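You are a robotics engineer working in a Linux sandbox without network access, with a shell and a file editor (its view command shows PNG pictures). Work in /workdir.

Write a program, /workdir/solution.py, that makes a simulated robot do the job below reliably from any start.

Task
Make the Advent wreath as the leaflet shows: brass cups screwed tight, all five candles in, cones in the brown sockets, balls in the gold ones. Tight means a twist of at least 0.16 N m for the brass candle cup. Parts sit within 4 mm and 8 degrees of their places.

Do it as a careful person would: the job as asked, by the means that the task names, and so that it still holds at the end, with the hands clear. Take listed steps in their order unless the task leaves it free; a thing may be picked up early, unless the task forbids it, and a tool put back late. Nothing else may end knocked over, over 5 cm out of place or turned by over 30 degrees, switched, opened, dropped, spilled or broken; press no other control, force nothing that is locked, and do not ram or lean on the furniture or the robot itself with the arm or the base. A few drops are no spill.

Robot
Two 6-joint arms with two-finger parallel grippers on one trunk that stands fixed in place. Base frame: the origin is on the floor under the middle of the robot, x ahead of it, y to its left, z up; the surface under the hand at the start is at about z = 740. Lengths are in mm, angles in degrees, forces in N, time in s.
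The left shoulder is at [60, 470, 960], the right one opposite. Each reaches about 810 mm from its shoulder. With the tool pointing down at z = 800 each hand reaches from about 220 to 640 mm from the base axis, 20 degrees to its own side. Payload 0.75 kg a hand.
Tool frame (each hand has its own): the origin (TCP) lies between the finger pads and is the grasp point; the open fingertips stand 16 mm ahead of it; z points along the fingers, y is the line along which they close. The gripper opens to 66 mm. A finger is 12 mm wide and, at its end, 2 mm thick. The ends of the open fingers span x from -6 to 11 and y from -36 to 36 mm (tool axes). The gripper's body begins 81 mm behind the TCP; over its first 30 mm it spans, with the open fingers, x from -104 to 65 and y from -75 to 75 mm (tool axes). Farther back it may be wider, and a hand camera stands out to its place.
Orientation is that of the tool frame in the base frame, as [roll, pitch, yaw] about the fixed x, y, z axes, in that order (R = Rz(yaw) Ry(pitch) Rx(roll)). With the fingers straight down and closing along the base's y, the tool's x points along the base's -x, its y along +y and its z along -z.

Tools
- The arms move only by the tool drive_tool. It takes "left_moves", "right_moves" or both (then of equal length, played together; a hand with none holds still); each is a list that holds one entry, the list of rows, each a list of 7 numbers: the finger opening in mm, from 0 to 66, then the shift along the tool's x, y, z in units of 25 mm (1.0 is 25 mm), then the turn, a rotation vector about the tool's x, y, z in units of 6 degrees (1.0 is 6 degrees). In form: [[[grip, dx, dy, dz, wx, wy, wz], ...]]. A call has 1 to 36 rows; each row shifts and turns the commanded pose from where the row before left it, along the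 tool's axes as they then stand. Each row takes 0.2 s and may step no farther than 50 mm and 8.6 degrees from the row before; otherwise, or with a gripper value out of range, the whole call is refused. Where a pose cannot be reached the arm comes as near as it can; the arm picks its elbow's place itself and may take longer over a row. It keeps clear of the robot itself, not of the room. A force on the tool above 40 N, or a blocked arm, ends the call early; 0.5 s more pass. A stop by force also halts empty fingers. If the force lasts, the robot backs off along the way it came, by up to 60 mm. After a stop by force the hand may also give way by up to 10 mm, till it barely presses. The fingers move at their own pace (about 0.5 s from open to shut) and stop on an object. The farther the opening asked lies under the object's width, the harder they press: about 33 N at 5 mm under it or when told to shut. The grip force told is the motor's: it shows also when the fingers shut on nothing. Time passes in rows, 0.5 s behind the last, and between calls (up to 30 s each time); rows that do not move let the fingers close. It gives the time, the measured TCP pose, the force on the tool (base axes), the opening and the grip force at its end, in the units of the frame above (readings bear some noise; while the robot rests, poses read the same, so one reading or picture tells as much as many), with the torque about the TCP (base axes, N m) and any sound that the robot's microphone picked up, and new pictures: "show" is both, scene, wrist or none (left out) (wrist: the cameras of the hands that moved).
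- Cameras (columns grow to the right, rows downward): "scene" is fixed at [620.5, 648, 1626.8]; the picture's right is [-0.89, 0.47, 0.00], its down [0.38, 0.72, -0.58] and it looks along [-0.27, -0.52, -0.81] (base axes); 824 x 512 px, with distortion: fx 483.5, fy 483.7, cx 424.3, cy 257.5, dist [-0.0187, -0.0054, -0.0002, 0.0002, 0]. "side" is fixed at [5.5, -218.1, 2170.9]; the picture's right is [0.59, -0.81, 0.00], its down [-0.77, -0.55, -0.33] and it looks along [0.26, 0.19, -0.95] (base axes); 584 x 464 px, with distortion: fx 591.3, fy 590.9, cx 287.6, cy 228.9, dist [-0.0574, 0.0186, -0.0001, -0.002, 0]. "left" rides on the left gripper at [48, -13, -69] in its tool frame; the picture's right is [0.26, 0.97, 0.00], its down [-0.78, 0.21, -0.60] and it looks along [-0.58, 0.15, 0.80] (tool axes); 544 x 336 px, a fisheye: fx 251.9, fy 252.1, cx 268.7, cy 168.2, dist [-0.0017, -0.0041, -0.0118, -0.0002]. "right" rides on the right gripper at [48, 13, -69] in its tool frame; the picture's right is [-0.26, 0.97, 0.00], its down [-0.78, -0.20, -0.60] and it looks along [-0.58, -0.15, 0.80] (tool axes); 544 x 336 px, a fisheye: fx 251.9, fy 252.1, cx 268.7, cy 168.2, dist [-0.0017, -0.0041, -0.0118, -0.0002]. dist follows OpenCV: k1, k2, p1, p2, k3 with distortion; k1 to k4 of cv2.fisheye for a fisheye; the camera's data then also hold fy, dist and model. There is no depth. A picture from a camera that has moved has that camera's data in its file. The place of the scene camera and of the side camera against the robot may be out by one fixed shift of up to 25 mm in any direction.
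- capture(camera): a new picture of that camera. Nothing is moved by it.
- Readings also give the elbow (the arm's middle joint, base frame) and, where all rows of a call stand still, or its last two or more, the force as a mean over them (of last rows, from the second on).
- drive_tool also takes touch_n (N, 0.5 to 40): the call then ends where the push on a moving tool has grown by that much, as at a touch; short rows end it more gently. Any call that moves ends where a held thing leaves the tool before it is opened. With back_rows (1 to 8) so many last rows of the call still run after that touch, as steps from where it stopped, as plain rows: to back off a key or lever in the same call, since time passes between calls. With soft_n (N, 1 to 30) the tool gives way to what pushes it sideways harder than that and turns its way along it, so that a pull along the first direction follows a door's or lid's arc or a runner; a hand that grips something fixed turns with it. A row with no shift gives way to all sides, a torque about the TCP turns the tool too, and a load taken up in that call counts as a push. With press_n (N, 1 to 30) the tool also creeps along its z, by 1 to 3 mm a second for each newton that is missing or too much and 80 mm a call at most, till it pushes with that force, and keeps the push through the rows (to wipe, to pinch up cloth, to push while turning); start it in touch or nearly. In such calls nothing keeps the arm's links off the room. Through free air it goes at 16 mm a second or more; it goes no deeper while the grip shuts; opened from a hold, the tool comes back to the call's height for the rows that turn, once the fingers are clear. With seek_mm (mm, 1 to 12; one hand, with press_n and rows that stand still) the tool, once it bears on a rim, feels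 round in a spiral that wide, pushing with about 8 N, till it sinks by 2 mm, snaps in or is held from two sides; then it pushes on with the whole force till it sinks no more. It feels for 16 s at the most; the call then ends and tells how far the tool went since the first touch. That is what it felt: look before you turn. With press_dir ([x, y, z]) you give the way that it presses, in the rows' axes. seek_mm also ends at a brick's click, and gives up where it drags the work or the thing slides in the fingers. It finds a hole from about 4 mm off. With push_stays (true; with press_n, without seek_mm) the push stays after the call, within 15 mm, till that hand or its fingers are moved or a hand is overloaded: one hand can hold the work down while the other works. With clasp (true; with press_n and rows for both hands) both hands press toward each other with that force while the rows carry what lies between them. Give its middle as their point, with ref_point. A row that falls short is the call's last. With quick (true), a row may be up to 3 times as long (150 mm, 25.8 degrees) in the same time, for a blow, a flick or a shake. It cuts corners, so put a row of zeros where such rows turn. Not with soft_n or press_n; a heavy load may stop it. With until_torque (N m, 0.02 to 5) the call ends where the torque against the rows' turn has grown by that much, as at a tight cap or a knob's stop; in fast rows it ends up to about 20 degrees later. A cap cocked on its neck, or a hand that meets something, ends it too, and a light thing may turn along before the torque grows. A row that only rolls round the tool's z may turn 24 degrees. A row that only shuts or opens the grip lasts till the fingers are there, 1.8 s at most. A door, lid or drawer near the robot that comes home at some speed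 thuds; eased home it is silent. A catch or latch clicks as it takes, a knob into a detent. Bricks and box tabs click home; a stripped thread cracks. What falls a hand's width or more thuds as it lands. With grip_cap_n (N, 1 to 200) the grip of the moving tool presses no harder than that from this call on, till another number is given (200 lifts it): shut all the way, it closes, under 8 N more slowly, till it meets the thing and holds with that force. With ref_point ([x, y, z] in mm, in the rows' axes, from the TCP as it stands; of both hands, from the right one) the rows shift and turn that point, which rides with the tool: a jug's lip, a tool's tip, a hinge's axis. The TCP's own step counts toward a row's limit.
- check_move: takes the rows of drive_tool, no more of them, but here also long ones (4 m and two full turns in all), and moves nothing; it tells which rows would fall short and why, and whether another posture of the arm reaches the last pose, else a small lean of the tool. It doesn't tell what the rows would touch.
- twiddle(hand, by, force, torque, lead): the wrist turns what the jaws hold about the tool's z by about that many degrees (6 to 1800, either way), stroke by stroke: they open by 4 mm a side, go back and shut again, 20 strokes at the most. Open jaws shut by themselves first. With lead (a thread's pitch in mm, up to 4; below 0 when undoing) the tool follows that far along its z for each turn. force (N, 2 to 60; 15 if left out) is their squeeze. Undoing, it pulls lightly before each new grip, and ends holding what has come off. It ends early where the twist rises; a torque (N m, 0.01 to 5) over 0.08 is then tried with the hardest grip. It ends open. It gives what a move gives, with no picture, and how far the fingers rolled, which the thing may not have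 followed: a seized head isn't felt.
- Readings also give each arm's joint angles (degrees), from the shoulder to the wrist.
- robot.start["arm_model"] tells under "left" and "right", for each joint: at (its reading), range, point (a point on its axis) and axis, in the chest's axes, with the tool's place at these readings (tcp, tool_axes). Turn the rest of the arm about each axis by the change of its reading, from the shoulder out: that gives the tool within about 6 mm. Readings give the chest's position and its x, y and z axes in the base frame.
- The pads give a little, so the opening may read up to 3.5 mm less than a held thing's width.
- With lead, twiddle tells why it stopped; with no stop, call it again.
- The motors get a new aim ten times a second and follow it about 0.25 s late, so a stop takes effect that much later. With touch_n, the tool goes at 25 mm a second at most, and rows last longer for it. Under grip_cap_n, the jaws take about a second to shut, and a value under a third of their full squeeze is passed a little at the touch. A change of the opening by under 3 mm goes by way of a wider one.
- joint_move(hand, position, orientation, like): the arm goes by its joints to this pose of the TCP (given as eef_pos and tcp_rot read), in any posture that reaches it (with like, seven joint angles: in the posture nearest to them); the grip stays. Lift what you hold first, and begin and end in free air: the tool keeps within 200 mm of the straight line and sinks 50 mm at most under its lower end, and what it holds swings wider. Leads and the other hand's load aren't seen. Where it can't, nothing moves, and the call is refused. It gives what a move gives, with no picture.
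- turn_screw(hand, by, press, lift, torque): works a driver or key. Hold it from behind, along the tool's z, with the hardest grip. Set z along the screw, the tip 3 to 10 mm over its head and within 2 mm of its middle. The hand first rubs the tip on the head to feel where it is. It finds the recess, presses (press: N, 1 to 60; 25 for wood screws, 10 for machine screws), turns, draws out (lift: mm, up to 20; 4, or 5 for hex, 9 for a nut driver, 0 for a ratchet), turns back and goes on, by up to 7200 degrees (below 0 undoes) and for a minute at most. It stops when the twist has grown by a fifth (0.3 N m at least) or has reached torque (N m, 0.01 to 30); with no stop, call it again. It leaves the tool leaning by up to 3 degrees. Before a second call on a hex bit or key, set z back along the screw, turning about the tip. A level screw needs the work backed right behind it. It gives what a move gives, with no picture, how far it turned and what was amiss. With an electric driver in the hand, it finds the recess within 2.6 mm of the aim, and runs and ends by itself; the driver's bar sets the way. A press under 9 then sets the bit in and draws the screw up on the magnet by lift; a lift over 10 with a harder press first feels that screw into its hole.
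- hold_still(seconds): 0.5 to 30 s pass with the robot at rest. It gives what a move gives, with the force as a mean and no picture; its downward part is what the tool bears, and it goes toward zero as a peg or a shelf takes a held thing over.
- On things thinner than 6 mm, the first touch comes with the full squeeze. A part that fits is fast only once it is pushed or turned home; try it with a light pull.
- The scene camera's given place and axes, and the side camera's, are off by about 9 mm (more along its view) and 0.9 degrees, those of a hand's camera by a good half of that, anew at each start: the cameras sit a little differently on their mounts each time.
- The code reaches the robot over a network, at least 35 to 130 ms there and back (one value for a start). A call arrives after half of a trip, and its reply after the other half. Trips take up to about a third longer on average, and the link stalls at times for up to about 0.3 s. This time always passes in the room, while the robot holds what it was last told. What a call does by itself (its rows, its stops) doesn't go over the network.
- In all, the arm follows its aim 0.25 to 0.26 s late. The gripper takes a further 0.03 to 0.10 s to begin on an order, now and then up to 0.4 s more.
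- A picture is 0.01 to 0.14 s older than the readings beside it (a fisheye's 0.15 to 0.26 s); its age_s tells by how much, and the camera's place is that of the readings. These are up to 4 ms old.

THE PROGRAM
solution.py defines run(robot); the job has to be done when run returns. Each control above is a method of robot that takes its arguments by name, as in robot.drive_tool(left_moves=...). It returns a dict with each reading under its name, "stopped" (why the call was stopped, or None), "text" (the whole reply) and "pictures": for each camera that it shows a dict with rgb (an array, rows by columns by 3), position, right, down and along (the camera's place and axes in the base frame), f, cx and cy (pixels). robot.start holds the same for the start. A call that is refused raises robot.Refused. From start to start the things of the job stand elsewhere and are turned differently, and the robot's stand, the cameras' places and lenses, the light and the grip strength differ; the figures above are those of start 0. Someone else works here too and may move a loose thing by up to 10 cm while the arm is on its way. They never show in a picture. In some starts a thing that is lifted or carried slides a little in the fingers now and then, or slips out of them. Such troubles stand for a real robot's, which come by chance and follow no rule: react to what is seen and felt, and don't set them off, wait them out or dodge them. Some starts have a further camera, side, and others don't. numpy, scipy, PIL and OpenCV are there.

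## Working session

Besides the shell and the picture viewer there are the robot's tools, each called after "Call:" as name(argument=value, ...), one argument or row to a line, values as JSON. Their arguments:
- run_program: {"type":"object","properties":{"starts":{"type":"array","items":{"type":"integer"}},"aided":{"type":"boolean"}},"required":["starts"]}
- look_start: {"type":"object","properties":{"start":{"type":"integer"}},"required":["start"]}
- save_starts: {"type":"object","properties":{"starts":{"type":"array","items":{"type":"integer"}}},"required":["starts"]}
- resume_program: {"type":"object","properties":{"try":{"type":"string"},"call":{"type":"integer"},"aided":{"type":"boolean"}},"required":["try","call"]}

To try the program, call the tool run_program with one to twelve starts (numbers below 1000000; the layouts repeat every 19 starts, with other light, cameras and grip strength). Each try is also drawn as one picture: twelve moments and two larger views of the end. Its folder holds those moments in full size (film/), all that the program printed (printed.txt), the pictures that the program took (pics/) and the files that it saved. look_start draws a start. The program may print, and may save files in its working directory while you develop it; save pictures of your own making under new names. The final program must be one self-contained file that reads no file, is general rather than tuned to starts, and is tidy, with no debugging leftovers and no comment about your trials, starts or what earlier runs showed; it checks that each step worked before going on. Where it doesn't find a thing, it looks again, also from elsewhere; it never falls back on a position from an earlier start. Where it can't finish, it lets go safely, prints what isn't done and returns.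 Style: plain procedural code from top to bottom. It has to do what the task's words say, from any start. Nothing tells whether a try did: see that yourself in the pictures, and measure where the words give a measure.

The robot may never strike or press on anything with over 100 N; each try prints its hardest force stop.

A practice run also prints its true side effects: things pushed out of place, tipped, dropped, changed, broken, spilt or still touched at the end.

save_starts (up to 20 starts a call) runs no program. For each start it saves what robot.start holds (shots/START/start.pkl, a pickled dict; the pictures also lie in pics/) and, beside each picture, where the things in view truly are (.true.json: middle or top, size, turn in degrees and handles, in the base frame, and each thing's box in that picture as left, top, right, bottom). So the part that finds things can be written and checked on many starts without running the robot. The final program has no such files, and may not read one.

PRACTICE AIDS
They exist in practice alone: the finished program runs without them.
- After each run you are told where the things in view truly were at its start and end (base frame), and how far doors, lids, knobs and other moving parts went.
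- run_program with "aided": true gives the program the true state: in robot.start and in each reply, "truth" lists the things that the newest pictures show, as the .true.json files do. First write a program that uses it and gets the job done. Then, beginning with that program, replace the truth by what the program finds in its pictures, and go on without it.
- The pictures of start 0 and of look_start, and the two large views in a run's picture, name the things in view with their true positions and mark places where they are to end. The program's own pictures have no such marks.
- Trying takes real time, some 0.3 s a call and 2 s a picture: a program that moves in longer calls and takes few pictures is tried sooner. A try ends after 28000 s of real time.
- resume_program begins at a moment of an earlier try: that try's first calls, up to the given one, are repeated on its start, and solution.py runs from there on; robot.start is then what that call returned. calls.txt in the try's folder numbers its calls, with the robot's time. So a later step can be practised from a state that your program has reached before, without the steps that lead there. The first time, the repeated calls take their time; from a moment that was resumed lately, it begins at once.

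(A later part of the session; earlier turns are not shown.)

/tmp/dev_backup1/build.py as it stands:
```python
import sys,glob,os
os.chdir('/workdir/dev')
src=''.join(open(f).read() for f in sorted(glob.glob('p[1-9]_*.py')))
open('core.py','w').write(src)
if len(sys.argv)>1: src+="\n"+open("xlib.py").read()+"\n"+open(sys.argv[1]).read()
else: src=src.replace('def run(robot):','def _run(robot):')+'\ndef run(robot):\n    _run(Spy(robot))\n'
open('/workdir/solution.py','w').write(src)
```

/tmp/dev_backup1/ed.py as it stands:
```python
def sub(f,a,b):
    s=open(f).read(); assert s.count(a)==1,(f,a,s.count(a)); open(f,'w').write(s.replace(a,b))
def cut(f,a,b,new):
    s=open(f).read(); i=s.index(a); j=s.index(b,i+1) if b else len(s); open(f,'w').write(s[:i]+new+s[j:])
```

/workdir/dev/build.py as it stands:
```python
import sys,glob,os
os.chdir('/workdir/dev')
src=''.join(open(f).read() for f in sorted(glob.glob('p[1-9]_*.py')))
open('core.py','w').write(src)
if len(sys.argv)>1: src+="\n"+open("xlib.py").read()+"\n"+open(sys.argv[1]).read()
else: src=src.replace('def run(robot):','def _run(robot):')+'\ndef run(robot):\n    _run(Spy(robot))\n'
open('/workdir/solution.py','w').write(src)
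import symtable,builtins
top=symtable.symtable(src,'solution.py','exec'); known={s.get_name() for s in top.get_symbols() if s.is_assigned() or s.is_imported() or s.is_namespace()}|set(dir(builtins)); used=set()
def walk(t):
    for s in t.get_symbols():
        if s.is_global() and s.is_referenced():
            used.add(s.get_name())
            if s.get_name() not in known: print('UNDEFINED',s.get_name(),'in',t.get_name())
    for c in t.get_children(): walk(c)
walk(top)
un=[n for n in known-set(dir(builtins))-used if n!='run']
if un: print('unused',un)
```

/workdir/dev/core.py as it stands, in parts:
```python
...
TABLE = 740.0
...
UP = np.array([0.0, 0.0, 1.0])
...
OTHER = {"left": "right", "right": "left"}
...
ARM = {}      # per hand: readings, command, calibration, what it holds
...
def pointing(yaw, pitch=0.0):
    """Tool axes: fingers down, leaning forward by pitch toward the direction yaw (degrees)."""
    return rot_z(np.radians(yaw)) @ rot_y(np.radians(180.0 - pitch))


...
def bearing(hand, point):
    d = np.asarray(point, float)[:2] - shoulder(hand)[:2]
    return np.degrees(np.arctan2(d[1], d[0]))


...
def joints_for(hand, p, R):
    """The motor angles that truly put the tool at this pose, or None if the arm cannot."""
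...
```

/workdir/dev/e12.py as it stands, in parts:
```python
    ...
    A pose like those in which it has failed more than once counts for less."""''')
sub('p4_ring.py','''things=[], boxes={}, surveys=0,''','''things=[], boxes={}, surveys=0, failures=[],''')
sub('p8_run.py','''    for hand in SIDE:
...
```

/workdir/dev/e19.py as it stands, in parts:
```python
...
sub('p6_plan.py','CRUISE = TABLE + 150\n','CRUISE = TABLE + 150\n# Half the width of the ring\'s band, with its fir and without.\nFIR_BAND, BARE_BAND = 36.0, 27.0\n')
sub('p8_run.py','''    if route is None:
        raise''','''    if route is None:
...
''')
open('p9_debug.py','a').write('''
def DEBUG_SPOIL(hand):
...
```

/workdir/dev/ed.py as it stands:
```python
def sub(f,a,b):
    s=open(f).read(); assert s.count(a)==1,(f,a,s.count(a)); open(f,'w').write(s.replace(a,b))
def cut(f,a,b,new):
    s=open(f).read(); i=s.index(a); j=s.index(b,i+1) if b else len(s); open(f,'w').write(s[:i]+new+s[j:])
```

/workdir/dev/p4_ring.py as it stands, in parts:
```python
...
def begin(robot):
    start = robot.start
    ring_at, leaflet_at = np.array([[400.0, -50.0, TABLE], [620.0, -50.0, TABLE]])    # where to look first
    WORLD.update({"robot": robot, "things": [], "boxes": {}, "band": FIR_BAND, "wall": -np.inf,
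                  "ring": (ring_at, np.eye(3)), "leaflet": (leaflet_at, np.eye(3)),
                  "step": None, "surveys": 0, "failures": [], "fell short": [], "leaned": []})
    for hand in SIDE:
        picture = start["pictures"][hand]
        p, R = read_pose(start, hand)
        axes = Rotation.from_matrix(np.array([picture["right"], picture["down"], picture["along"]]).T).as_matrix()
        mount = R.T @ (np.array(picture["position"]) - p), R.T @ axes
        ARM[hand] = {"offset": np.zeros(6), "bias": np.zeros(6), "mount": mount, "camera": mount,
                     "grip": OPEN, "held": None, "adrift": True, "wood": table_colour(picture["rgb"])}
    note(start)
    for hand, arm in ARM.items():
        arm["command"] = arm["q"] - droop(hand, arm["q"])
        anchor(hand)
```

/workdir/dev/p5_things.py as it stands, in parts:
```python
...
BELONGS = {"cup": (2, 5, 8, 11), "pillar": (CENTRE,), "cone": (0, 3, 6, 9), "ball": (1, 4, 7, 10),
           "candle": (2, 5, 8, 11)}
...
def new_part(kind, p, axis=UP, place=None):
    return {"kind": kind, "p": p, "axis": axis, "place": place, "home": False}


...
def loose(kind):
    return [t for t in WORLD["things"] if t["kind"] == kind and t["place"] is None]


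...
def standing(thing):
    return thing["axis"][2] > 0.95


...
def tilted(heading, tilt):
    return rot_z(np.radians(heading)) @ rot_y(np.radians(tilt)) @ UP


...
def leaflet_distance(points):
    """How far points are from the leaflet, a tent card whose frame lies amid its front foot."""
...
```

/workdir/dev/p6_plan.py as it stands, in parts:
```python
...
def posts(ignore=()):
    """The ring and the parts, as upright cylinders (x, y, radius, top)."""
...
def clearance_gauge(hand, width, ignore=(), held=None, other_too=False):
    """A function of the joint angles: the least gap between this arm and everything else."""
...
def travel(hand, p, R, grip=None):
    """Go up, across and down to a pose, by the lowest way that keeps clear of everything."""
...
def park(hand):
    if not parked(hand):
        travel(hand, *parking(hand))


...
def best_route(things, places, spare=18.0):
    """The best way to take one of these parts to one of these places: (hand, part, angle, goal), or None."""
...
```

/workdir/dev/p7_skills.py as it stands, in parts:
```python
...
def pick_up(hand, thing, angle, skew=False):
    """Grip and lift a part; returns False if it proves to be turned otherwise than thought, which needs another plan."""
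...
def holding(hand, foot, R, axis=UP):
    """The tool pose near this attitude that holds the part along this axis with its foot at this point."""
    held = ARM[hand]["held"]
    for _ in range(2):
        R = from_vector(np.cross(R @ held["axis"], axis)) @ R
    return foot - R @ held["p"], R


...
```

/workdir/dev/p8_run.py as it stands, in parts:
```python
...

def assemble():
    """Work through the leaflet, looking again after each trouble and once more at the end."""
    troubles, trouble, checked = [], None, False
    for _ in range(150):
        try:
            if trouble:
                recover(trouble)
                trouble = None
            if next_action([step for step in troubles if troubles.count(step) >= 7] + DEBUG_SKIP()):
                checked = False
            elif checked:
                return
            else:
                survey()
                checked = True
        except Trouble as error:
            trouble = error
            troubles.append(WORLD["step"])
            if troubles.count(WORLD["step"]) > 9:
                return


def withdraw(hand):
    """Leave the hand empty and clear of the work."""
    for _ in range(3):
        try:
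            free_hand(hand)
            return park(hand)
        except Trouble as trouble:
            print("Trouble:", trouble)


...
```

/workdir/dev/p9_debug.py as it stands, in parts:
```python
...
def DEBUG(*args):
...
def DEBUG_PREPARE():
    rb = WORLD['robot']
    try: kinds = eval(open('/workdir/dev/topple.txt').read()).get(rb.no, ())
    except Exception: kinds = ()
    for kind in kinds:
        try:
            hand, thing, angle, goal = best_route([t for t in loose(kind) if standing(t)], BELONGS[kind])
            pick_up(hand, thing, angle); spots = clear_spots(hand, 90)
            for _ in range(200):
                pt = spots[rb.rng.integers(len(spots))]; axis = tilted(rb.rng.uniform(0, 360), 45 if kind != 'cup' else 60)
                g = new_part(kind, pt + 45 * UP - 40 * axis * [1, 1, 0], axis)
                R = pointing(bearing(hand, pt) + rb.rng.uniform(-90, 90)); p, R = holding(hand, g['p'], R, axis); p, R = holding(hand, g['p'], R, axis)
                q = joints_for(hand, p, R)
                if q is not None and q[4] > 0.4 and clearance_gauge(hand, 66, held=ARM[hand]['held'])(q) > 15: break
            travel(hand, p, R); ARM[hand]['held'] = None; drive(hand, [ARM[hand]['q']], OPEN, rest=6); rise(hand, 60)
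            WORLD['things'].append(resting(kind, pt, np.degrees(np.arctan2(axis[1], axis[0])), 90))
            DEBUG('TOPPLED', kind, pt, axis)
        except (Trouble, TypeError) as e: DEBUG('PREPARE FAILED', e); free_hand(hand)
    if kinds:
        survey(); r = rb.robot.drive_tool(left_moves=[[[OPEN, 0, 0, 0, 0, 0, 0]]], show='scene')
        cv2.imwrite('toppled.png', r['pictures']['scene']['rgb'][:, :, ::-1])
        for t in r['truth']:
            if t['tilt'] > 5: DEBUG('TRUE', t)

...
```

```bash
cd /workdir/dev; cat p7_skills.py
```

```text
# ---------------------------------------------------------------- picking up and putting in

# Sideways offsets (mm) for one try after another at a hole that the part does not enter.
SEARCH = [(0, 0), (-0.5, 0), (-1, 0), (0.5, 0), (0, 1), (0, -1), (0, 0), (-1.5, 1), (-1.5, -1), (1.5, 1), (1.5, -1),
          (-2.5, 0), (0, 0), (1.5, 0)]


def locate(hand, thing, off_by):
    """Look at a part from close by and correct its pose; from the first look it may prove to lie quite otherwise."""
    view, kind = look(hand), thing["kind"]
    views = [with_depth(view, thing)]
    if kind in PICKS and not standing(thing):
        found = fit_lying(views, thing, off_by, (70, 86, 97, 111, 135, 180))
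    else:
        found = fit_resting(views, thing, off_by, close=True)
    DEBUG(hand, 'locate', thing['kind'], view, found, thing['p'], found['axis'])
    if found["share"] < 0.6 and off_by > 5 and thing["place"] is None:
        others = [fit_resting(views, other, 3, close=True) for tilt in TILTS[kind] for other in candidates(views, kind, tilt, 3)
                  if np.linalg.norm(middle_of(other) - middle_of(thing)) < 40]
        DEBUG('   otherwise', *[x for f in others for x in (f, f['axis'])])
        found = max([found] + [f for f in others if f["share"] > max(0.6, found["share"] + 0.2)], key=lambda f: f["share"])
    if found["share"] < 0.45 or found["count"] < 20:
        WORLD["refuted"].append(dict(thing))
        raise Trouble("a %s is not where it was thought to be" % kind)
    thing.update(p=found["p"], axis=found["axis"])


def fit_held(hand, view, slide, swing, turn=0.0, above=-1.0):
    """Fit the held part, which may have slid (mm) and swung (degrees) between the pads, beginning with a turn."""
    thing, R = held_part(hand, view["tool"]), view["tool"][1]
    kind, axes = thing["kind"], np.kron(np.eye(2), R)
    if ARM[hand]["width"] < GRIP[kind][2] / 4:
        ARM[hand]["held"] = None
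        raise Trouble("a part slipped out of the %s hand" % hand)
    axis = from_vector(np.radians(turn) * R[:, 1]) @ thing["axis"]
    lean = swing if kind in PICKS else min(swing, 1.0)
    found = fit_part([view], new_part(kind, thing["p"] + GRIP[kind][0] * (thing["axis"] - axis), axis),
                     axes @ doubt([slide, min(slide, 1.0), slide], [lean, swing, lean]) @ axes.T,
                     max(2.0, 1.3 * slide), above, "rose" if kind == "candle" else None)
    sides, end = (found["good"][found["label"] == label] for label in (1, 2))
    found["whole"] = kind not in PICKS or (sides.sum() > 0.6 * len(sides) + 1 and end.sum() > 0.5 * len(end) + 1)
    return found


def clearly_better(found, than):
    return found["count"] > 1.15 * than["count"] + 5


def take_held(hand, view, found):
    p, R = view["tool"]
    ARM[hand]["held"].update(p=R.T @ (found["p"] - p), axis=R.T @ found["axis"])


def measure_held(hand, view, over_table=False):
    """See how the part lies in the fingers; returns whether all of it, with its stem, was made out."""
    pick, fits = ARM[hand]["held"]["kind"] in PICKS, [fit_held(hand, view, 1.5, 3.0)]
    if over_table or not pick:
        fits.append(fit_held(hand, view, 7.0, 10.0))
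    if over_table and not fits[0]["whole"]:
        fits += [fit_held(hand, view, 3.0, 8.0, turn) for turn in (-12, 12, -24, 24, -36, 36)]
    other = max(fits, key=lambda f: (f["whole"], f["count"]))
    found = other if other["whole"] > fits[0]["whole"] or clearly_better(other, fits[0]) else fits[0]
    before = ARM[hand]["held"]["p"]
    if found["whole"]:
        take_held(hand, view, found)
    held = ARM[hand]['held']; DEBUG(hand, 'held', held['kind'], view, found, [f['count'] * (1 if f['whole'] else -1) for f in fits], 'SLID' * (found is not fits[0]), before, held['p'], held['axis'], ARM[hand]['width'])
    return found["whole"]


def watch_held(hand, view):
    """Over the ring, where a pick's stem hardly shows: follow a slide of the held part; returns whether it has moved."""
    kind = ARM[hand]["held"]["kind"]
    if kind == "candle":
        return not measure_held(hand, view)
    still, slid, swung = (fit_held(hand, view, *freedom) for freedom in ((0.1, 0.15), (7.0, 0.15), (7.0, 10.0)))
    found = swung if kind not in PICKS and clearly_better(swung, slid) else slid
    before = ARM[hand]["held"]["p"]
    if clearly_better(found, still):
        take_held(hand, view, found)
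    held = ARM[hand]['held']; DEBUG(hand, 'held', held['kind'], view, found if clearly_better(found, still) else still, [f['count'] for f in (still, slid, swung)], 'SLID' * clearly_better(found, still), before, held['p'], held['axis'], ARM[hand]['width'])
    return clearly_better(found, still) or (swung["whole"] and clearly_better(swung, still))


def lacks_wick(view, pillar):
    """Whether this picture shows the upper end of a standing pillar, and no wick on it."""
    top = pillar["p"] + SHAPE["pillar"][-1][1] * pillar["axis"]
    if not standing(pillar) or unit(view["c"] - top)[2] < 0.6:
        return False
    X, Y = np.meshgrid(*[np.arange(-12, 12.1, 0.5)] * 2)
    light = np.log(sample(view["image"], project(view, top + np.stack([X, Y, 0 * X], -1))).mean(2) + 12)
    thin_and_dark = cv2.morphologyEx(cv2.GaussianBlur(light, (0, 0), 0.8), cv2.MORPH_BLACKHAT, np.ones((7, 7), np.uint8))
    DEBUG('   wick', thin_and_dark[8:-8, 8:-8].max())
    return thin_and_dark[8:-8, 8:-8].max() < 0.07


def hover_over(hand, thing, R):
    """Bring the open fingers near a part and see just where it is."""
    park(OTHER[hand])
    travel(hand, hover_point(thing, R), R, opening(hand, thing, reachable(hand, grip_point(thing, R), R)))
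    locate(hand, thing, 7)


def close_in(hand, thing, R):
    """Bring the open fingers round a part, aiming by the hand's camera."""
    if np.linalg.norm(hover_point(thing, R) - ARM[hand]["p"]) > 5:
        move(hand, hover_point(thing, R), R, step=15)
    move(hand, grip_point(thing, R) - 3 * R[:, 2], R, step=15)
    locate(hand, thing, 2.5)
    if np.linalg.norm(grip_point(thing, R) - ARM[hand]["p"]) > 14:
        raise Trouble("the fingers did not get round a %s" % thing["kind"])
    settle(hand, np.zeros(3), grip_point(thing, R), across=1.2, height=2.0)


def pick_up(hand, thing, angle, skew=False):
    """Grip and lift a part; returns False if it proves to be turned otherwise than thought, which needs another plan."""
    arm, kind = ARM[hand], thing["kind"]
    DEBUG('pick', hand, kind, thing['p'], thing['axis'], thing['place'], angle)
    R, expected = choose_grasp(hand, thing, angle, skew=skew)[1], thing["axis"]
    hover_over(hand, thing, R)
    if kind == "pillar" and lacks_wick(arm["view"], thing):
        thing.update(p=thing["p"] + SHAPE[kind][-1][1] * thing["axis"], axis=-thing["axis"], place=None)
    if thing["axis"] @ expected < np.cos(np.radians(10)):
        thing["surprises"] = thing.get("surprises", 0) + 1
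        if thing["surprises"] < 4:
            return False
    close_in(hand, thing, R)
    p, R = here(hand)
    height, width = hold_on(thing, R)
    drive(hand, [arm["q"]], 0, rest=3)
    DEBUG('   gripped', arm['width'], arm['squeeze'])
    if abs(arm["width"] - width) > (14 if kind == "cup" and not standing(thing) else 6):
        raise Trouble("the fingers did not close well on a %s" % kind)
    axis = unit(R.T @ thing["axis"] * ([0, 1, 0] if angle == ENDWISE else [1, kind in PICKS, 1]))
    middle = R.T @ (thing["p"] + height * thing["axis"] - p) * [1, 0, 1]
    arm["held"] = {"kind": kind, "p": middle - height * axis, "axis": axis, "angle": angle}
    forget(thing)
    rise(hand, 45, step=12)
    return True


def holding(hand, foot, R, axis=UP):
    """The tool pose near this attitude that holds the part along this axis with its foot at this point."""
    held = ARM[hand]["held"]
    for _ in range(2):
        R = from_vector(np.cross(R @ held["axis"], axis)) @ R
    return foot - R @ held["p"], R


def see_ring(view, off_by=4.0):
    """Fit the ring in this picture and take over its pose; returns whether it was seen."""
    found = fit([with_depth(view)], ring_edges, *WORLD["ring"], doubt([off_by, off_by, 1.0], [0.3, 0.3, off_by / 4]),
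                (max(5, 3 * off_by), max(4, 2 * off_by), 4, 3))
    DEBUG(view['hand'], 'ring', view, found, np.degrees(to_vector(found['R'])))
    if found["share"] < 0.5 or found["count"] < 25:
        return False
    set_ring(found["p"], found["R"])
    view["ring"] = found["p"], found["R"]
    return True


def look_for_ring(hand):
    """Find the ring again from high above."""
    centre = WORLD["ring"][0]
    yaw = bearing(hand, centre)
    reach = min(np.linalg.norm((centre - shoulder(hand))[:2]) - 130, 470)
    travel(hand, np.r_[(shoulder(hand) + reach * radial(np.radians(yaw)))[:2], 1040], pointing(yaw, 15))
    find_ring([look(hand)])


def mouth_in(view, kind, place):
    """The middle of a place's mouth, as this posture of the arm sees it."""
    p, R = view["ring"]
    return p + R @ (MOUTH[kind] * UP + (0 if place == CENTRE else PLACES[place]))


def landmarks(hand, place, pose):
    """How much of the ring near a place the hand's camera would see from this tool pose."""
    view, (p, R) = ARM[hand]["view"], pose
    points = np.array([spot(k, 30) for k in range(13)])
    uv = project(view, view["tool"][0] + (points - p) @ R @ view["tool"][1].T)
    return sample(view["free"], uv[None])[0] @ (60 / (60 + np.linalg.norm(points - spot(place, 30), axis=1)))


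def choose_landing(hand, goal):
    """The tool attitude that best brings the held part into the pose of the goal: (merit, attitude), or None."""
    held, options = ARM[hand]["held"], []
    clearance = clearance_gauge(hand, narrow(held, np.eye(3)))
    angle = ENDWISE if held["angle"] == ENDWISE else np.degrees(np.arctan2(-held["axis"][0], -held["axis"][2]))
    for R in [R for R in attitudes(hand, goal, angle) if R @ held["axis"] @ goal["axis"] > 0]:
        p, R = holding(hand, goal["p"], R, goal["axis"])
        back, above = p - hover_distance(goal) * R[:, 2], (p + 50 * UP, R)
        worth = merit(hand, [(p, R), ((p + back) / 2, R), (back, R), above], clearance)
        if worth is not None and goal["place"] is not None:
            worth += 2 * min(2.0, landmarks(hand, goal["place"], above))
        options.append((worth, R))
    return best_of(options)


def find_rest(hand, tilts):
    """Where and how to leave the held part on the bare table, at the first of these tilts that can be had."""
    goals = rests(hand, ARM[hand]["held"]["kind"], tilts)
    for goal in goals + [dict(goal, p=goal["p"] + 10 * UP) for goal in goals]:
        if (choose_landing(hand, goal) or [0])[0] > 4:
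            return goal
    raise Trouble("there is no room on the table")


def inspect_held(hand):
    """Measure a held pick over the bare table, where its dark stem shows."""
    for _ in range(2):
        goal = find_rest(hand, [0, 70])
        travel(hand, *holding(hand, goal["p"] + 35 * UP, choose_landing(hand, goal)[1], goal["axis"]))
        if measure_held(hand, look(hand), over_table=True):
            return
    raise Trouble("the stem of the held %s does not show" % goal["kind"])


def choose_place(hand, wanted):
    """The wanted place or, if the held part cannot be brought there, another free one; with the tool's attitude."""
    kind = ARM[hand]["held"]["kind"]
    for place in sorted(set(usable(kind)) - set(mounted(kind)), key=lambda k: k != wanted):
        landing = choose_landing(hand, part_at(kind, place))
        if landing:
            return place, landing[1]
        WORLD["fell short"].append((hand, ARM[hand]["held"]["angle"], place))
    raise Trouble("the %s cannot be brought to a place" % kind)


def viewpoint(hand, place, R):
    """A pose near a place from which the camera sees the ring past the held part."""
    held, back = ARM[hand]["held"], unit(R[:, 0] * [1, 1, 0])
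    above = spot(place, MOUTH[held["kind"]] + 26)
    pose, cup = holding(hand, above, R), held["kind"] == "cup"
    aside = holding(hand, above + (4 * UP - 25 * back if cup else 45 * UP + 70 * back), R)
    DEBUG('   landmarks', landmarks(hand, place, pose), landmarks(hand, place, aside))
    if cup or landmarks(hand, place, pose) < 1.3:
        return pose if merit(hand, [aside], clearance_gauge(hand, 30, held=held)) is None else aside
    return pose


def line_up(hand, place):
    """Bring the held part upright just above a place; returns the place and its mouth."""
    kind, inspected = ARM[hand]["held"]["kind"], False
    for _ in range(4):
        place, R = choose_place(hand, place)
        travel(hand, *viewpoint(hand, place, R))
        view = look(hand)
        if watch_held(hand, view) and kind in PICKS and not inspected:
            inspect_held(hand)
            inspected = True
        elif see_ring(view):
            mouth = mouth_in(view, kind, place)
            p, R = holding(hand, mouth + 20 * UP, R)
            travel(hand, p, R) if np.linalg.norm(p - ARM[hand]["p"]) > 50 else move(hand, p, R, step=15)
            move(hand, *holding(hand, mouth + 7 * UP, R), step=8)
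            view = look(hand)
            watch_held(hand, view)
            return place, mouth_in(view, kind, place) if see_ring(view, 1.0) else mouth
        else:
            look_for_ring(hand)
    raise Trouble("the %s could not be lined up with its place" % kind)


def lower(hand, point, depth):
    """Lower the held part in short steps to this point and up to so much deeper, till it bears on something."""
    foot, push = ARM[hand]["held"]["p"], 2.5
    reached = point[2] - tip_at(hand, foot)[2]
    while reached < depth + 5 and push < 8:
        nudge(hand, foot, point - (reached + 3) * UP, step=4, push=push)
        before, reached = reached, point[2] - tip_at(hand, foot)[2]
        push = 2.5 if reached > before + 1 else push + 3 + 3 * (ARM[hand]["wrench"][2] > 4.5)
        DEBUG('   lower', tip_at(hand, foot) - point, ARM[hand]['wrench'][:3])


def head_is_home(hand, place):
    """Whether the held pick's head shows just where it is when the stem has gone inside the socket, not beside it."""
    view, kind = look(hand), ARM[hand]["held"]["kind"]
    found = max((fit_held(hand, view, 3.0, 10.0, turn, above=23) for turn in (0, -20, 20)), key=lambda f: f["count"])
    if not see_ring(view, 1.5):
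        return True
    off = found["p"] + MIDDLE[kind] * (found["axis"] - UP) - mouth_in(view, kind, place) + (MOUTH[kind] - SEAT[kind]) * UP
    DEBUG('head', kind, view, found, off, tilt_of(found), tilt_of(held_part(hand)))
    return found["share"] > 0.56 and np.hypot(off[0], off[1]) < 4


def is_in(hand, mouth, depth):
    """Whether the held part has gone to the bottom of the hole at this mouth."""
    held, pressed = ARM[hand]["held"], here(hand)
    kind = held["kind"]
    if kind == "cup":
        watch_held(hand, look(hand))
    miss = min((p + R @ held["p"] - mouth for p, R in (pressed, here(hand))), key=lambda miss: miss[2])
    DEBUG('try', kind, miss)
    return min(0.68 * depth, 11) < -miss[2] < depth + 4 and np.hypot(miss[0], miss[1]) < (3.5 if kind == "cup" else 6)


def let_go(hand, thing):
    """Open the fingers and draw back from a part."""
    arm = ARM[hand]
    arm["held"] = None
    WORLD["things"].append(thing)
    drive(hand, [arm["q"]], rest=1)
    set_grip(hand, max(opening(hand, thing, arm["q"]), arm["width"] + 12))
    p, R = here(hand)
    back = p - hover_distance(thing) * R[:, 2]
    if joints_for(hand, back, R) is None:
        rise(hand, back[2] - p[2], step=15)
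    else:
        move(hand, back, R, step=15)


def check_seat(hand, thing):
    """Look whether a part that was let go sits right."""
    view = look(hand)
    see_ring(view, 8 if thing["home"] else 4)
    found = fit_seated([with_depth(view, thing)], thing)
    DEBUG('placed', thing['kind'], view, found, found['off'], tilt_of(found), TRUTH(thing['p']))
    if found["share"] < 0.4 or not found["sits"]:
        thing["home"] = False
        raise Trouble("the %s does not sit right" % thing["kind"])


def put_in(hand, place):
    """Set the held part into a place, push it home and check that it sits."""
    held = ARM[hand]["held"]
    kind = held["kind"]
    depth = MOUTH[kind] - SEAT[kind] - THREAD * (kind == "cup")
    if kind != "candle" and not measure_held(hand, look(hand)):
        inspect_held(hand)
    DEBUG('place', hand, kind, place)
    times_down = 0
    for out, across in SEARCH[:5] if kind == "cup" else SEARCH:         # a cup that jams is held askew
        place, mouth = line_up(hand, place)
        DEBUG_SPOIL(hand)
        aim = mouth + rot_z(ARM[hand]["q"][0]) @ [out - 0.4, across, 0]
        settle(hand, held["p"], aim + 2 * UP, across=0.8)
        lower(hand, aim, depth)
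        if is_in(hand, mouth, depth):
            times_down += 1
            if kind not in PICKS or times_down > 3 or head_is_home(hand, place):
                break
        rise(hand, mouth[2] + 25 - tip_at(hand, held["p"])[2], step=8)
        if kind in PICKS:
            inspect_held(hand)
    else:
        raise Trouble("the %s did not go into its place" % kind)
    thing = new_part(kind, spot(place, MOUTH[kind] - depth), place=place)
    let_go(hand, thing)
    check_seat(hand, thing)
    thing["home"] = kind != "cup"


def set_down(hand, goal):
    """Leave the held part on the table in the pose of the goal."""
    landing = choose_landing(hand, goal) or choose_landing(hand, goal := find_rest(hand, STEADY_TILTS[goal["kind"]]))
    DEBUG('set down', goal['p'], goal['axis'])
    travel(hand, *holding(hand, goal["p"] + 35 * UP, landing[1], goal["axis"]))
    measure_held(hand, look(hand), over_table=True)
    move(hand, *holding(hand, goal["p"] + 8 * UP, landing[1], goal["axis"]), step=8)
    lower(hand, goal["p"], 0)
    let_go(hand, at_rest(goal))


def free_hand(hand):
    """After trouble: set down what the hand holds, or else open the fingers and rise."""
    arm = ARM[hand]
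    if not parked(hand):
        drive(hand, [arm["q"]], None if arm["held"] else max(arm["grip"], arm["width"] + 14), rest=1)
        rise(hand, min(70, 1030 - arm["p"][2]))
    anchor(hand)
    if arm["held"]:
        set_down(hand, find_rest(hand, STEADY_TILTS[arm["held"]["kind"]]))


# ---------------------------------------------------------------- screwing the cups tight

SCREWER = "right"
# The twist to reach (N m), with room above the 0.16 asked, and the least that counts.
TWIST_AIM, TWIST_LEAST = 0.23, 0.18
ROLLS = np.arange(-160, 161, 10)
# The point between the fingers' ends, and how far (degrees) they turn between two spokes before they touch one.
FINGER_ENDS, SPOKE_PLAY = np.array([3.5, 0.0, 16.0]), 18.0


def free_sweep(point, ignore=None):
    """The longest range (degrees) through which the wrist can roll above a stud at this point."""
    R = pointing(bearing(SCREWER, point))
    q, above = (joints_for(SCREWER, np.r_[point[:2], TABLE + z], R) for z in (56, 110))
    if q is None or above is None or q[2] < np.radians(36):
        return 0, 0
    clearance = clearance_gauge(SCREWER, 42, (ignore,))
    blocked = [-1] + [k for k, a in enumerate(ROLLS) if clearance(np.r_[q[:5], np.radians(a)]) < 8] + [len(ROLLS)]
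    first, last = max(zip(blocked, blocked[1:]), key=lambda pair: pair[1] - pair[0])
    return (ROLLS[first + 1], ROLLS[last - 1]) if last - first > 2 else (0, 0)


def dish_pose(yaw, pitch, height, spare=0.0):
    """The tool's pose with the ends of the open fingers either side of the dish, at this height."""
    R, ends = pointing(yaw, pitch), spot(CENTRE, height + 5.5 * np.sin(np.radians(pitch)))
    return ends + spare * radial(np.radians(bearing(SCREWER, ends))) - R @ FINGER_ENDS, R


def choose_stroke(degrees):
    """How to turn the ring by all or some of this angle: the tool's first yaw, its pitch and the angle."""
    clearance, options = clearance_gauge(SCREWER, OPEN), []
    for stroke in degrees * np.array([1, 0.6, 0.3]):
        sweep = stroke + SPOKE_PLAY * np.sign(stroke)
        for yaw in np.degrees(to_vector(WORLD["ring"][1])[2]) + np.arange(45, 360, 90):
            for pitch in range(0, 25, 4):
                poses = [dish_pose(yaw + s * sweep, pitch, z) for s, z in ((1, 40), (0.5, 40), (0, 40), (0, 60))]
                worth = merit(SCREWER, poses, clearance)
                if worth is not None and all(joints_for(SCREWER, *dish_pose(yaw + s * sweep, pitch, 60, 8)) is not None
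                                             for s in (0, 1)):
                    options.append((worth - pitch / 4 + 8 * stroke / degrees, (yaw, pitch, stroke)))
    if not options:
        raise Trouble("the ring cannot be reached to turn it")
    return best_of(options)[1]


def turn_ring(degrees):
    """Put the open fingers down between the spokes and turn the ring anticlockwise by one stroke."""
    hand = SCREWER
    park(OTHER[hand])
    yaw, pitch, degrees = choose_stroke(degrees)
    sweep = degrees + SPOKE_PLAY * np.sign(degrees)
    travel(hand, *dish_pose(yaw, pitch, 60), OPEN)
    if not see_ring(look(hand)):
        raise Trouble("the ring is not where it was")
    move(hand, *dish_pose(yaw, pitch, 30), step=10)
    see_ring(look(hand), 1.0)
    for height in (26, 19, 12, 6, 1.5):
        p, R = dish_pose(yaw, pitch, height)
        settle(hand, FINGER_ENDS, p + R @ FINGER_ENDS, across=0.9, height=1.0, tries=3)
    DEBUG('dish', yaw, pitch, ARM[hand]['wrench'], tip_at(hand, FINGER_ENDS) - spot(CENTRE, 0))
    if tip_at(hand, FINGER_ENDS)[2] - (p + R @ FINGER_ENDS)[2] < 3.5:
        follow(hand, [reachable(hand, *dish_pose(yaw + s * sweep, pitch, 1.0)) for s in np.linspace(0.05, 1, 20)])
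        DEBUG('turned', degrees, ARM[hand]['width'], ARM[hand]['wrench'], tip_at(hand, FINGER_ENDS) - spot(CENTRE, 0))
        move(hand, *dish_pose(yaw + sweep - 8 * np.sign(degrees), pitch, 2.0))
        set_ring(WORLD["ring"][0], rot_z(np.radians(degrees)) @ WORLD["ring"][1])
    rise(hand, 50, step=10)
    if not see_ring(look(hand), 10):
        look_for_ring(hand)


def workable(studs, degrees):
    """Those of these studs that the wrist could work on from straight above, were the ring turned so far."""
    p, R = WORLD["ring"]
    set_ring(p + 8 * radial(np.radians(bearing(SCREWER, p))) * bool(degrees), rot_z(np.radians(degrees)) @ R)
    sweeps = {k: np.ptp(free_sweep(spot(k, 0), mounted("cup").get(k))) for k in studs}
    set_ring(p, R)
    return [k for k in studs if sweeps[k] >= (220 if degrees else 160)]


def ring_turn():
    return np.degrees(to_vector(WORLD["ring"][1] @ WORLD["ring at first"].T)[2])


def handy_turn():
    """The angle, close to how the ring stood at first, at which the farthest cup is nearest to a hand."""
    def farthest(degrees):
        cups = WORLD["ring"][0] + PLACES[2::3] @ (rot_z(np.radians(degrees)) @ WORLD["ring at first"]).T
        return max(600, cdist(cups[:, :2], [shoulder(hand)[:2] for hand in SIDE]).min(1).max()) + 0.3 * abs(degrees)
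    return min(range(-14, 15, 2), key=farthest)


def turn_ring_to(degrees):
    """Turn the ring in strokes till it stands at this angle from how it stood at first."""
    for _ in range(10):
        left = (degrees - ring_turn() + 180) % 360 - 180
        DEBUG('ring turn', ring_turn(), left, TRUTH(WORLD['ring'][0]))
        if abs(left) < 6:
            return
        turn_ring(left / np.ceil(abs(left) / 64))
    raise Trouble("the ring does not turn")


def tighten(hand, idle):
    """Turn on in small steps while pressing down; returns the twist reached beyond the wrist's own friction."""
    arm, twists = ARM[hand], []
    nudge(hand, np.zeros(3), arm["p"] - 2.5 * UP)
    while len(twists) < 8 and (len(twists) < 3 or np.mean(twists[-3:]) < TWIST_AIM):
        roll(hand, 2.5, 3)
        twists.append(arm["wrench"][5] - idle)
    DEBUG('   twists', np.array(twists), idle, arm['wrench'])
    return np.mean(twists[-3:])


def screw_tight(cup):
    """Turn a cup home in strokes of the wrist and measure its twist."""
    hand, arm = SCREWER, ARM[SCREWER]
    low, high = free_sweep(cup["p"], cup)
    R = pointing(bearing(hand, cup["p"]))
    now = np.degrees(arm["q"][5]) if np.linalg.norm(arm["p"] - cup["p"]) < 150 else 0
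    R = R @ rot_z(np.radians(np.clip(now, low, high)))
    hover_over(hand, cup, R)
    close_in(hand, cup, R)
    turned, idle, enough = 0, 0.1, TWIST_AIM
    while turned < 2000:
        set_grip(hand, 40)
        roll(hand, low - np.degrees(arm["q"][5]), 23)
        set_grip(hand, 0)
        if abs(arm["width"] - GRIP["cup"][2]) > 4:
            raise Trouble("the fingers did not close well on a cup")
        stopped = roll(hand, high - low - 15, 12 if turned < 500 else 9, until_torque=0.12)
        turned += max(60, np.degrees(arm["q"][5]) - low)
        DEBUG('stroke', turned, arm['p'] - cup['p'], arm['wrench'], arm['width'], stopped and stopped[:60])
        if not stopped:
            idle = np.clip(arm["wrench"][5], 0.07, 0.12)
            continue
        enough = max(TWIST_LEAST, enough - 0.015)
        if tighten(hand, idle) >= enough:
            forget(cup)
            let_go(hand, cup)
            DEBUG('tight', turned)
            cup["home"] = True
            return check_seat(hand, cup)
    raise Trouble("a cup does not get tight")
```

```bash
cd /workdir/dev; cat > /tmp/e20.py <<'EOF'
import sys; sys.path.insert(0,'/workdir/dev')
from ed import *
sub('p4_ring.py','"fell short": [], "leaned": []})','"fell short": [], "leaned": [], "refuted": []})')
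sub('p8_run.py','''        except Trouble as error:
            trouble = error
''','''        except Exception as error:          # whatever went wrong, free the hands and look again
            DEBUG_ERROR(error)
            trouble = error
''')
sub('p8_run.py','''            return park(hand)
        except Trouble as trouble:
''','''            return park(hand)
        except Exception as trouble:
            DEBUG_ERROR(trouble)
''')
sub('p8_run.py','''        assemble()
    except Trouble as trouble:
''','''        assemble()
    except Exception as trouble:
        DEBUG_ERROR(trouble)
''')
open('p9_debug.py','a').write('''
def DEBUG_ERROR(error):
    import traceback
    if not isinstance(error, Trouble): DEBUG('CRASH', traceback.format_exc()); print('CRASH', traceback.format_exc())
''')
sub('p9_debug.py',"45 if kind != 'cup' else 60)","45 if kind != 'cup' else 88)")
sub('p9_debug.py',"g = new_part(kind, pt + 45 * UP - 40 * axis * [1, 1, 0], axis)","g = new_part(kind, pt + 45 * UP - 40 * axis * [1, 1, 0], axis)")
EOF
python3 /tmp/e20.py; grep -n "refuted" dv.py | head; cat dv.py; cat sum.py; python3 build.py; cat p3_vision.py | sed -n 1,229p
```

```text
import sys,pickle,cv2,numpy as np,glob
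import core; from core import *
from mont import mont
def rundir(r): return sorted(glob.glob(f'/workdir/runs/{r}*'))[0]
def getview(run,i,state=True):
    v=pickle.load(open(f'{rundir(run)}/dbg/{i:03d}.pkl','rb'))
    rgb=cv2.imdecode(v['png'],1)
    if state: ARM.update(v["ARM"]); WORLD.update(dict({"band":36.0},**v["WORLD"]))
    v['image']=rgb.astype(np.float32); v['maps']=colour_maps(rgb,v['ARM'][v['hand']]['wood'])
    return place_camera(v) if state else v
def overlay(v,fits=(),s=2,mask=False,pts=None):
    im=cv2.resize(v['image'].astype(np.uint8)[:,:,::-1],None,fx=s,fy=s,interpolation=cv2.INTER_CUBIC)
    im=np.ascontiguousarray((255*(im/255.)**.7).astype(np.uint8))
    if mask:
        cs,_=cv2.findContours(cv2.resize(v['free'],None,fx=s,fy=s,interpolation=cv2.INTER_NEAREST),cv2.RETR_LIST,cv2.CHAIN_APPROX_NONE); cv2.drawContours(im,cs,-1,(255,0,255),1)
    for F in fits:
        for p,g in zip(F['uv'],F['good']): cv2.circle(im,tuple(int(x) for x in np.round((p+.5)*s-.5)),1,(255,255,0) if g else (0,0,255),-1)
    if pts is not None:
        for p in project(v,pts): cv2.circle(im,tuple(int(x) for x in np.round((p+.5)*s-.5)),1,(0,255,0),-1)
    return im
if __name__=='__main__':
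    run,cols,s=sys.argv[1],int(sys.argv[2]),float(sys.argv[3]); ims=[];lab=[]
    for a in sys.argv[4:]:
        v=getview(run,int(a.rstrip('mr'))); ims.append(overlay(v,() if a.endswith('r') else v['fits'],s,a.endswith('m'))); lab.append(a+' '+v['text'][:30])
    mont(ims,'/workdir/v/m1.png',cols,1,lab)
import re,glob,sys
import numpy as np
from collections import Counter
for f in sorted(glob.glob('../runs/%s_start*/debug.txt'%sys.argv[1])):
    L=open(f).read().split('\n'); run=f.split('/')[2]
    tries=Counter(); places=Counter(); tight=[]; tw=[]; lean=[]
    for l in L:
        m=re.search(r' try (\w+)',l)
        if m: tries[m.group(1)]+=1
        m=re.search(r' place \w+ (\w+) ',l)
        if m: places[m.group(1)]+=1
        m=re.search(r'tight way ([-\d.]+)',l)
        if m: tight.append(float(m.group(1)))
        m=re.search(r'twists \[(.*?)\]',l)
        if m: tw.append(round(np.mean(np.array(m.group(1).split(),float)[-3:]),2))
    S=[float(l.split()[-1]) for l in L if 'seated? candle' in l and 'True' in l]
    print(run,' '.join('%s %d/%d'%(k,places[k],tries[k]) for k in places),'| surveys',sum('surveyed' in l for l in L),'set',sum('set down' in l for l in L),'tight',len(tight),min(tight or [0]),'tw',[float(t) for t in tw],'lean',max(S or [0]))
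unused ['_time', 'SOUNDS', 'slices']

# ---------------------------------------------------------------- pictures

# Corners of one finger: tool x, distance outward from its pad, tool z.
FINGER = np.array([(9, 0, 17.5), (-0.5, 0, 17), (9, 2, 17), (-0.5, 2, 17), (-15, 0, -45), (22, 0, -45),
                   (20, 16, -28), (-12, 16, -28), (22, 40, -45), (-20, 40, -45), (-22, 0, -80), (25, 0, -80),
                   (25, 42, -80), (-22, 42, -80)], float)


def project(view, points):
    """Fisheye pixel positions of points in the base frame."""
    Q = (np.asarray(points, float) - view["c"]) @ view["R"]
    r = np.hypot(Q[..., 0], Q[..., 1]) + 1e-9
    angle = np.arctan2(r, Q[..., 2])
    a2, d = np.minimum(angle, 1.35) ** 2, view["dist"]
    s = angle * (1 + a2 * (d[0] + a2 * (d[1] + a2 * (d[2] + a2 * d[3])))) / r
    return np.stack([view["cx"] + view["f"] * Q[..., 0] * s, view["cy"] + view["fy"] * Q[..., 1] * s], -1)


def sample(image, uv, border=cv2.BORDER_CONSTANT):
    uv = np.asarray(uv, np.float32)
    return cv2.remap(image, uv[..., 0], uv[..., 1], cv2.INTER_LINEAR, borderMode=border)


def ramp(x, low, high):
    return np.clip((x - low) / (high - low), 0, 1)


def table_colour(rgb):
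    """The wood's colour in this camera, as a reference for white balance and brightness."""
    x = rgb[::3, ::3].reshape(-1, 3).astype(float) + 1
    warm, yellow = np.log(x[:, 0] / x[:, 1]), np.log(x[:, 1] / x[:, 2])
    wood = (x[:, 1] > 60) & (warm > -0.03) & (warm < 0.4) & (yellow > 0.13) & (yellow < 0.6)
    return np.median(x[wood], 0) if wood.sum() > 100 else np.array([170.0, 148.0, 115.0])


def colour_maps(rgb, wood):
    """How much each pixel looks like each material, from 0 to 1."""
    x = cv2.GaussianBlur(rgb.astype(np.float32), (0, 0), 0.7) / np.float32(wood) + 0.05
    warm, yellow, light = np.log(x[..., 0] / x[..., 1]), np.log(x[..., 1] / x[..., 2]), x.mean(2)
    gold = ramp(yellow, 0.1, 0.45) * ramp(warm, -0.2, -0.05) * ramp(warm, 0.7, 0.45)
    green = ramp(warm, -0.12, -0.3)
    return {"gold": gold,
            "shiny": np.maximum(gold, ramp(light, 0.5, 0.9) * ramp(warm, -0.3, -0.15)),
            "brown": ramp(warm, -0.12, 0.18),
            "green": green * ramp(light, 0.9, 0.6),
            "stem": np.maximum(ramp(light, 0.5, 0.25) * ramp(warm, 0.0, -0.12), green),
            "cone": ramp(warm - 0.3 * (light - 0.35), 0.03, 0.14) * ramp(yellow, 0.55, 0.35) * ramp(warm, 0.7, 0.5),
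            "red": ramp(warm, 0.45, 0.8),
            "rose": ramp(warm - 0.6 * yellow, 0.04, 0.22),
            "timber": ramp(warm, 0.06, 0.13) * ramp(warm, 0.6, 0.45) * ramp(yellow, 0.45, 0.3) * ramp(light, 0.45, 0.6),
            "wax": ramp(warm + yellow, 0.08, -0.2) * ramp(light, 0.3, 0.5) * ramp(warm, -0.3, -0.2),
            "card": ramp(yellow, -0.05, -0.13) * ramp(light, 0.35, 0.55)}


def paint(view, mask, points, value, grow=0):
    """Fill the picture of the convex hull of these points."""
    pairs = points[:, None] + (points[None] - points[:, None]) * np.linspace(0, 0.5, 5)[:, None, None, None]
    uv = project(view, pairs.reshape(-1, 3) if len(points) < 20 else points)
    hull = cv2.convexHull(np.clip(uv, -2000, 2000).round().astype(np.int32))
    cv2.fillConvexPoly(mask, hull, float(value))
    if grow:
        cv2.polylines(mask, [hull], True, float(value), 2 * grow)


def place_camera(view):
    """Set the camera's true pose, and what the fingers hide, from the arm's calibration."""
    arm = ARM[view["hand"]]
    view["tool"] = p, R = forward(view["hand"], view["q"] + arm["offset"])
    view["c"], view["R"] = p + R @ arm["camera"][0], R @ arm["camera"][1]
    rows, columns = view["image"].shape[:2]
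    free = np.zeros((rows, columns), np.uint8)
    cv2.circle(free, (columns // 2, rows // 2), columns // 2 - 12, 1, -1)
    free[:3] = free[-3:] = 0
    for side in (1, -1):
        corners = FINGER * [1, side, 1] + [0, side * view["width"] / 2, 0]
        for part in (corners[:8], corners[4:]):
            paint(view, free, p + part @ R.T, 0, grow=2)
    view["free"] = free
    return view


def make_view(hand, picture, q, width):
    view = {key: picture[key] for key in ("f", "fy", "cx", "cy", "dist")}
    view.update(hand=hand, q=q.copy(), width=width, image=picture["rgb"].astype(np.float32),
                maps=colour_maps(picture["rgb"], ARM[hand]["wood"]))
    return place_camera(view)


def look(hand):
    """A picture from the resting hand."""
    arm = ARM[hand]
    drive(hand, [arm["q"]], rest=1)
    picture = WORLD["robot"].capture(camera=hand)["pictures"][hand]
    arm["view"] = make_view(hand, picture, arm["q"], arm["width"])
    return arm["view"]


# ---------------------------------------------------------------- outline fitting

def radial(a):
    return np.stack([np.cos(a), np.sin(a), 0 * a], -1)


def oriented(points, tangents, normals, eye):
    """For edge points, the outward directions square to both the edge and the line of sight."""
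    outward = unit(np.cross(points - eye, tangents))
    return points, outward * np.sign((outward * normals).sum(1))[:, None]


def silhouette(profile, eye, step):
    """Outline of a body of revolution; its profile lists (radius, height) from the bottom up."""
    profile = np.array(profile, float)
    away, toward = np.hypot(eye[0], eye[1]) + 1e-6, np.arctan2(eye[1], eye[0])
    d = np.diff(profile, axis=0)
    length = np.hypot(d[:, 0], d[:, 1])
    out, up = d[:, 1] / length, -d[:, 0] / length
    points, tangents, normals = [], [], []
    for i in range(len(d)):
        if abs(out[i]) > 1e-6:
            n = max(1, round(length[i] / step))
            r, z = (profile[i] + np.outer((np.arange(n) + 0.5) / n, d[i])).T
            cosine = (r - up[i] / out[i] * (eye[2] - z)) / away
            seen = np.abs(cosine) < 1
            for side in (1, -1):
                e = radial(toward + side * np.arccos(cosine[seen]))
                points.append(e * r[seen, None] + np.outer(z[seen], UP))
                tangents.append(e * d[i, 0] + d[i, 1] * UP)
                normals.append(e * out[i] + up[i] * UP)
        if i and d[i - 1, 0] * d[i, 1] > d[i - 1, 1] * d[i, 0]:
            r, z = profile[i]
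            n = max(8, int(2 * np.pi * r / step))
            a = (np.arange(n) + 0.5) * 2 * np.pi / n
            facing = [out[k] * (away * np.cos(a) - r) + up[k] * (eye[2] - z) for k in (i - 1, i)]
            e = radial(a[facing[0] * facing[1] < 0] + toward)
            points.append(e * r + z * UP)
            tangents.append(np.cross(UP, e))
            normals.append(e * (out[i] + out[i - 1]) + (up[i] + up[i - 1]) * UP)
    P, M = oriented(np.concatenate(points), np.concatenate(tangents), np.concatenate(normals), eye)
    outer = ~pierces(profile, eye, P + 0.3 * M)
    return P[outer], M[outer]


def pierces(profile, eye, points):
    """Whether the sight lines through these points meet the body of revolution."""
    profile = np.array(profile, float)
    slices = np.concatenate([profile[:-1] + np.diff(profile, axis=0) * s for s in (0, 0.25, 0.5, 0.75)])
    ray = points - eye
    reach = (slices[:, 1] - eye[2]) / np.where(np.abs(ray[:, 2:]) < 1e-6, 1e-6, ray[:, 2:])
    return ((np.hypot(eye[0] + reach * ray[:, :1], eye[1] + reach * ray[:, 1:2]) < slices[:, 0]) & (reach > 0)).any(1)


def circle(radius, z, eye, step):
    n = max(8, int(2 * np.pi * radius / step))
    e = radial(np.arange(n) * 2 * np.pi / n)
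    return oriented(e * radius + z * UP, np.cross(UP, e), e, eye)


def tube(radius, bottom, top):
    return [(0, bottom), (radius, bottom), (radius, top), (0, top)]


def find_edges(view, material, uv, normal, span):
    """Along each normal: where the material ends (pixels from uv), and how clearly; "any" takes any contrast."""
    t = np.arange(-span - 3, span + 3.01, 0.5)
    grid = uv[:, None] + normal[:, None] * t[:, None]
    colour = sample(view["image"], grid, cv2.BORDER_REPLICATE)
    values = np.log(colour + 12) if material == "any" else \
        sample(view["maps"][material], grid, cv2.BORDER_REPLICATE)[..., None]
    total = np.pad(np.cumsum(values, 1), ((0, 0), (1, 0), (0, 0)))
    i = np.arange(6, len(t) - 6)
    drop = (total[:, i] - total[:, i - 5] - total[:, i + 6] + total[:, i + 1]) / 5
    drop = np.linalg.norm(drop, axis=2) / (np.linalg.norm(drop, axis=2) + 0.15) if material == "any" else drop[..., 0]
    rows = np.arange(len(uv))
    best = np.argmax(drop * (1 - 0.3 * (t[i] / span) ** 2), 1)
    window = colour[rows[:, None], best[:, None] + np.arange(13)]
    contrast = window[:, -3:].mean(1) - window[:, :3].mean(1)
    slope = np.maximum(0, (np.diff(window, axis=1) * contrast[:, None]).sum(2)) ** 2 + 1e-6
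    return t[best + 6] + (slope * (np.arange(12) - 5.5) / 2).sum(1) / slope.sum(1), drop[rows, best]


def match_edges(view, edges, p, R, span):
    """Per visible edge point: its miss in pixels, its weight and the miss's rate with the pose."""
    parts = [e for e in edges((view["c"] - p) @ R) if len(e[0])]
    P = p + np.concatenate([e[0] for e in parts]) @ R.T
    M = np.concatenate([e[1] for e in parts]) @ R.T
    material = np.concatenate([[e[2]] * len(e[0]) for e in parts])
    label = np.concatenate([[e[3]] * len(e[0]) for e in parts])
    uv = project(view, P)
    seen = sample(view["free"], uv[None])[0] > 0
    if view["c"][0] < PLATFORM_EDGE:
        x, _, z = view["c"]
        seen &= (P[:, 0] - x) * (z - PLATFORM_TOP) > (z - P[:, 2]) * (PLATFORM_EDGE - x)
    if "depth" in view:
        seen &= sample(view["depth"], uv[None].round())[0] > np.linalg.norm(P - view["c"], axis=1)
    P, M, material, label, uv = P[seen], M[seen], material[seen], label[seen], uv[seen]
    along = unit(project(view, P + 0.1 * unit(np.cross(M, P - view["c"]))) - uv)
    rate = (project(view, P + 0.1 * M) - uv) / 0.1
    rate -= along * (rate * along).sum(1)[:, None]
    miss, clear = np.zeros(len(P)), np.zeros(len(P))
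    for name in set(material):
        m = material == name
        miss[m], clear[m] = find_edges(view, name, uv[m], unit(rate[m]), span)
    J = np.hstack([M, np.cross(P - p, M)]) * np.linalg.norm(rate, axis=1)[:, None]
    return miss, ramp(clear, 0.15, 0.45), J, label, uv


def doubt(place, turn):
    """Information matrix of a pose known to so many mm and degrees, per axis."""
    return np.diag(1 / np.r_[np.ones(3) * place, np.radians(np.ones(3) * turn)] ** 2)


def fit(views, edges, p, R, prior, spans=(10, 6, 4, 3), slack=1.0, centre=None):
    """Move a body until its edges lie on those in the pictures; slack is the model's roughness in pixels."""
    p0, R0 = (p, R) if centre is None else centre
    for span in spans:
        miss, weight, J, label, uv = [np.concatenate(x) for x in zip(*[match_edges(v, edges, p, R, span) for v in views])]
        x, x0 = np.zeros(6), np.r_[p - p0, to_vector(R @ R0.T)]
        for k in range(5):
            scale = max(0.6 * slack, span / (2 + k))
            w = weight / (1 + ((miss - J @ x) / scale) ** 2) ** 2 / scale ** 2 / 4
            information = J.T @ (J * w[:, None])
            x = np.linalg.solve(information + prior, J.T @ (w * miss) - prior @ x0)
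        p, R = p + x[:3], from_vector(x[3:]) @ R
    good = (np.abs(miss - J @ x) < 1.3 * slack) & (weight > 0.3)
    return {"p": p, "R": R, "good": good, "count": int(good.sum()), "share": good.sum() / (len(good) + 1),
            "label": label, "uv": uv, "information": information,
            "spread": np.sqrt(np.diag(np.linalg.inv(information + prior)))}
```

```bash
cd /workdir/dev; cat > /tmp/e21.py <<'EOF'
import sys; sys.path.insert(0,'/workdir/dev')
from ed import *
cut('p9_debug.py',"            hand, thing, angle, goal = best_route([t for t in loose(kind) if standing(t)], BELONGS[kind])","            travel(hand, p, R); ARM[hand]['held'] = None",
'''            hand, thing, angle, goal = best_route([t for t in loose(kind) if standing(t)], BELONGS[kind])
            a, b = thing['p'].copy(), goal['p'].copy(); park(OTHER[hand])
            pick_up(hand, thing, angle); gauge = clearance_gauge(hand, 66, held=ARM[hand]['held']); cyl = posts()
            for n in range(3000):
                pt = a + (b - a) * rb.rng.uniform(0, 0.8) + rb.rng.normal(0, 50, 3); pt[2] = TABLE
                if (np.linalg.norm(cyl[:, :2] - pt[:2], axis=1) - cyl[:, 2]).min() < 30 or pt[0] < 230 or leaflet_distance(pt) < 25: continue
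                axis = tilted(rb.rng.uniform(0, 360), 45 if kind != 'cup' else 98)
                g = new_part(kind, pt + rb.rng.uniform(45, 60 + n / 10) * UP - 20 * axis * [1, 1, 0], axis)
                R = pointing(bearing(hand, pt) + rb.rng.uniform(-180, 180)); 
                for _ in range(4): p, R = holding(hand, g['p'], R, axis)
                q = joints_for(hand, p, R)
                if q is not None and q[4] > 0.4 and abs(q[3]) < 2 and gauge(q) > 15: break
''')
EOF
python3 /tmp/e21.py
python3 - <<'EOF'
S=[320,321,322,323,324,325,326,327,328,329,330,331]
print([s%19 for s in S])
steps={s:('cup','pillar') for s in S}
top={s:('cup','cup') for s in S[:7]}
top[323]=('cup','pillar'); top[324]=('cup','pillar')
drops={s:('cup','cup','pillar') for s in S[7:]}
steps[304]=steps[310]=('cup','pillar'); drops[304]=drops[310]=('cup','cup','pillar')
open('steps.txt','w').write(repr(steps)); open('topple.txt','w').write(repr(top)); open('drops.txt','w').write(repr(drops))
EOF
python3 build.py
```

```text
[16, 17, 18, 0, 1, 2, 3, 4, 5, 6, 7, 8]
unused ['_time', 'SOUNDS', 'slices']
```

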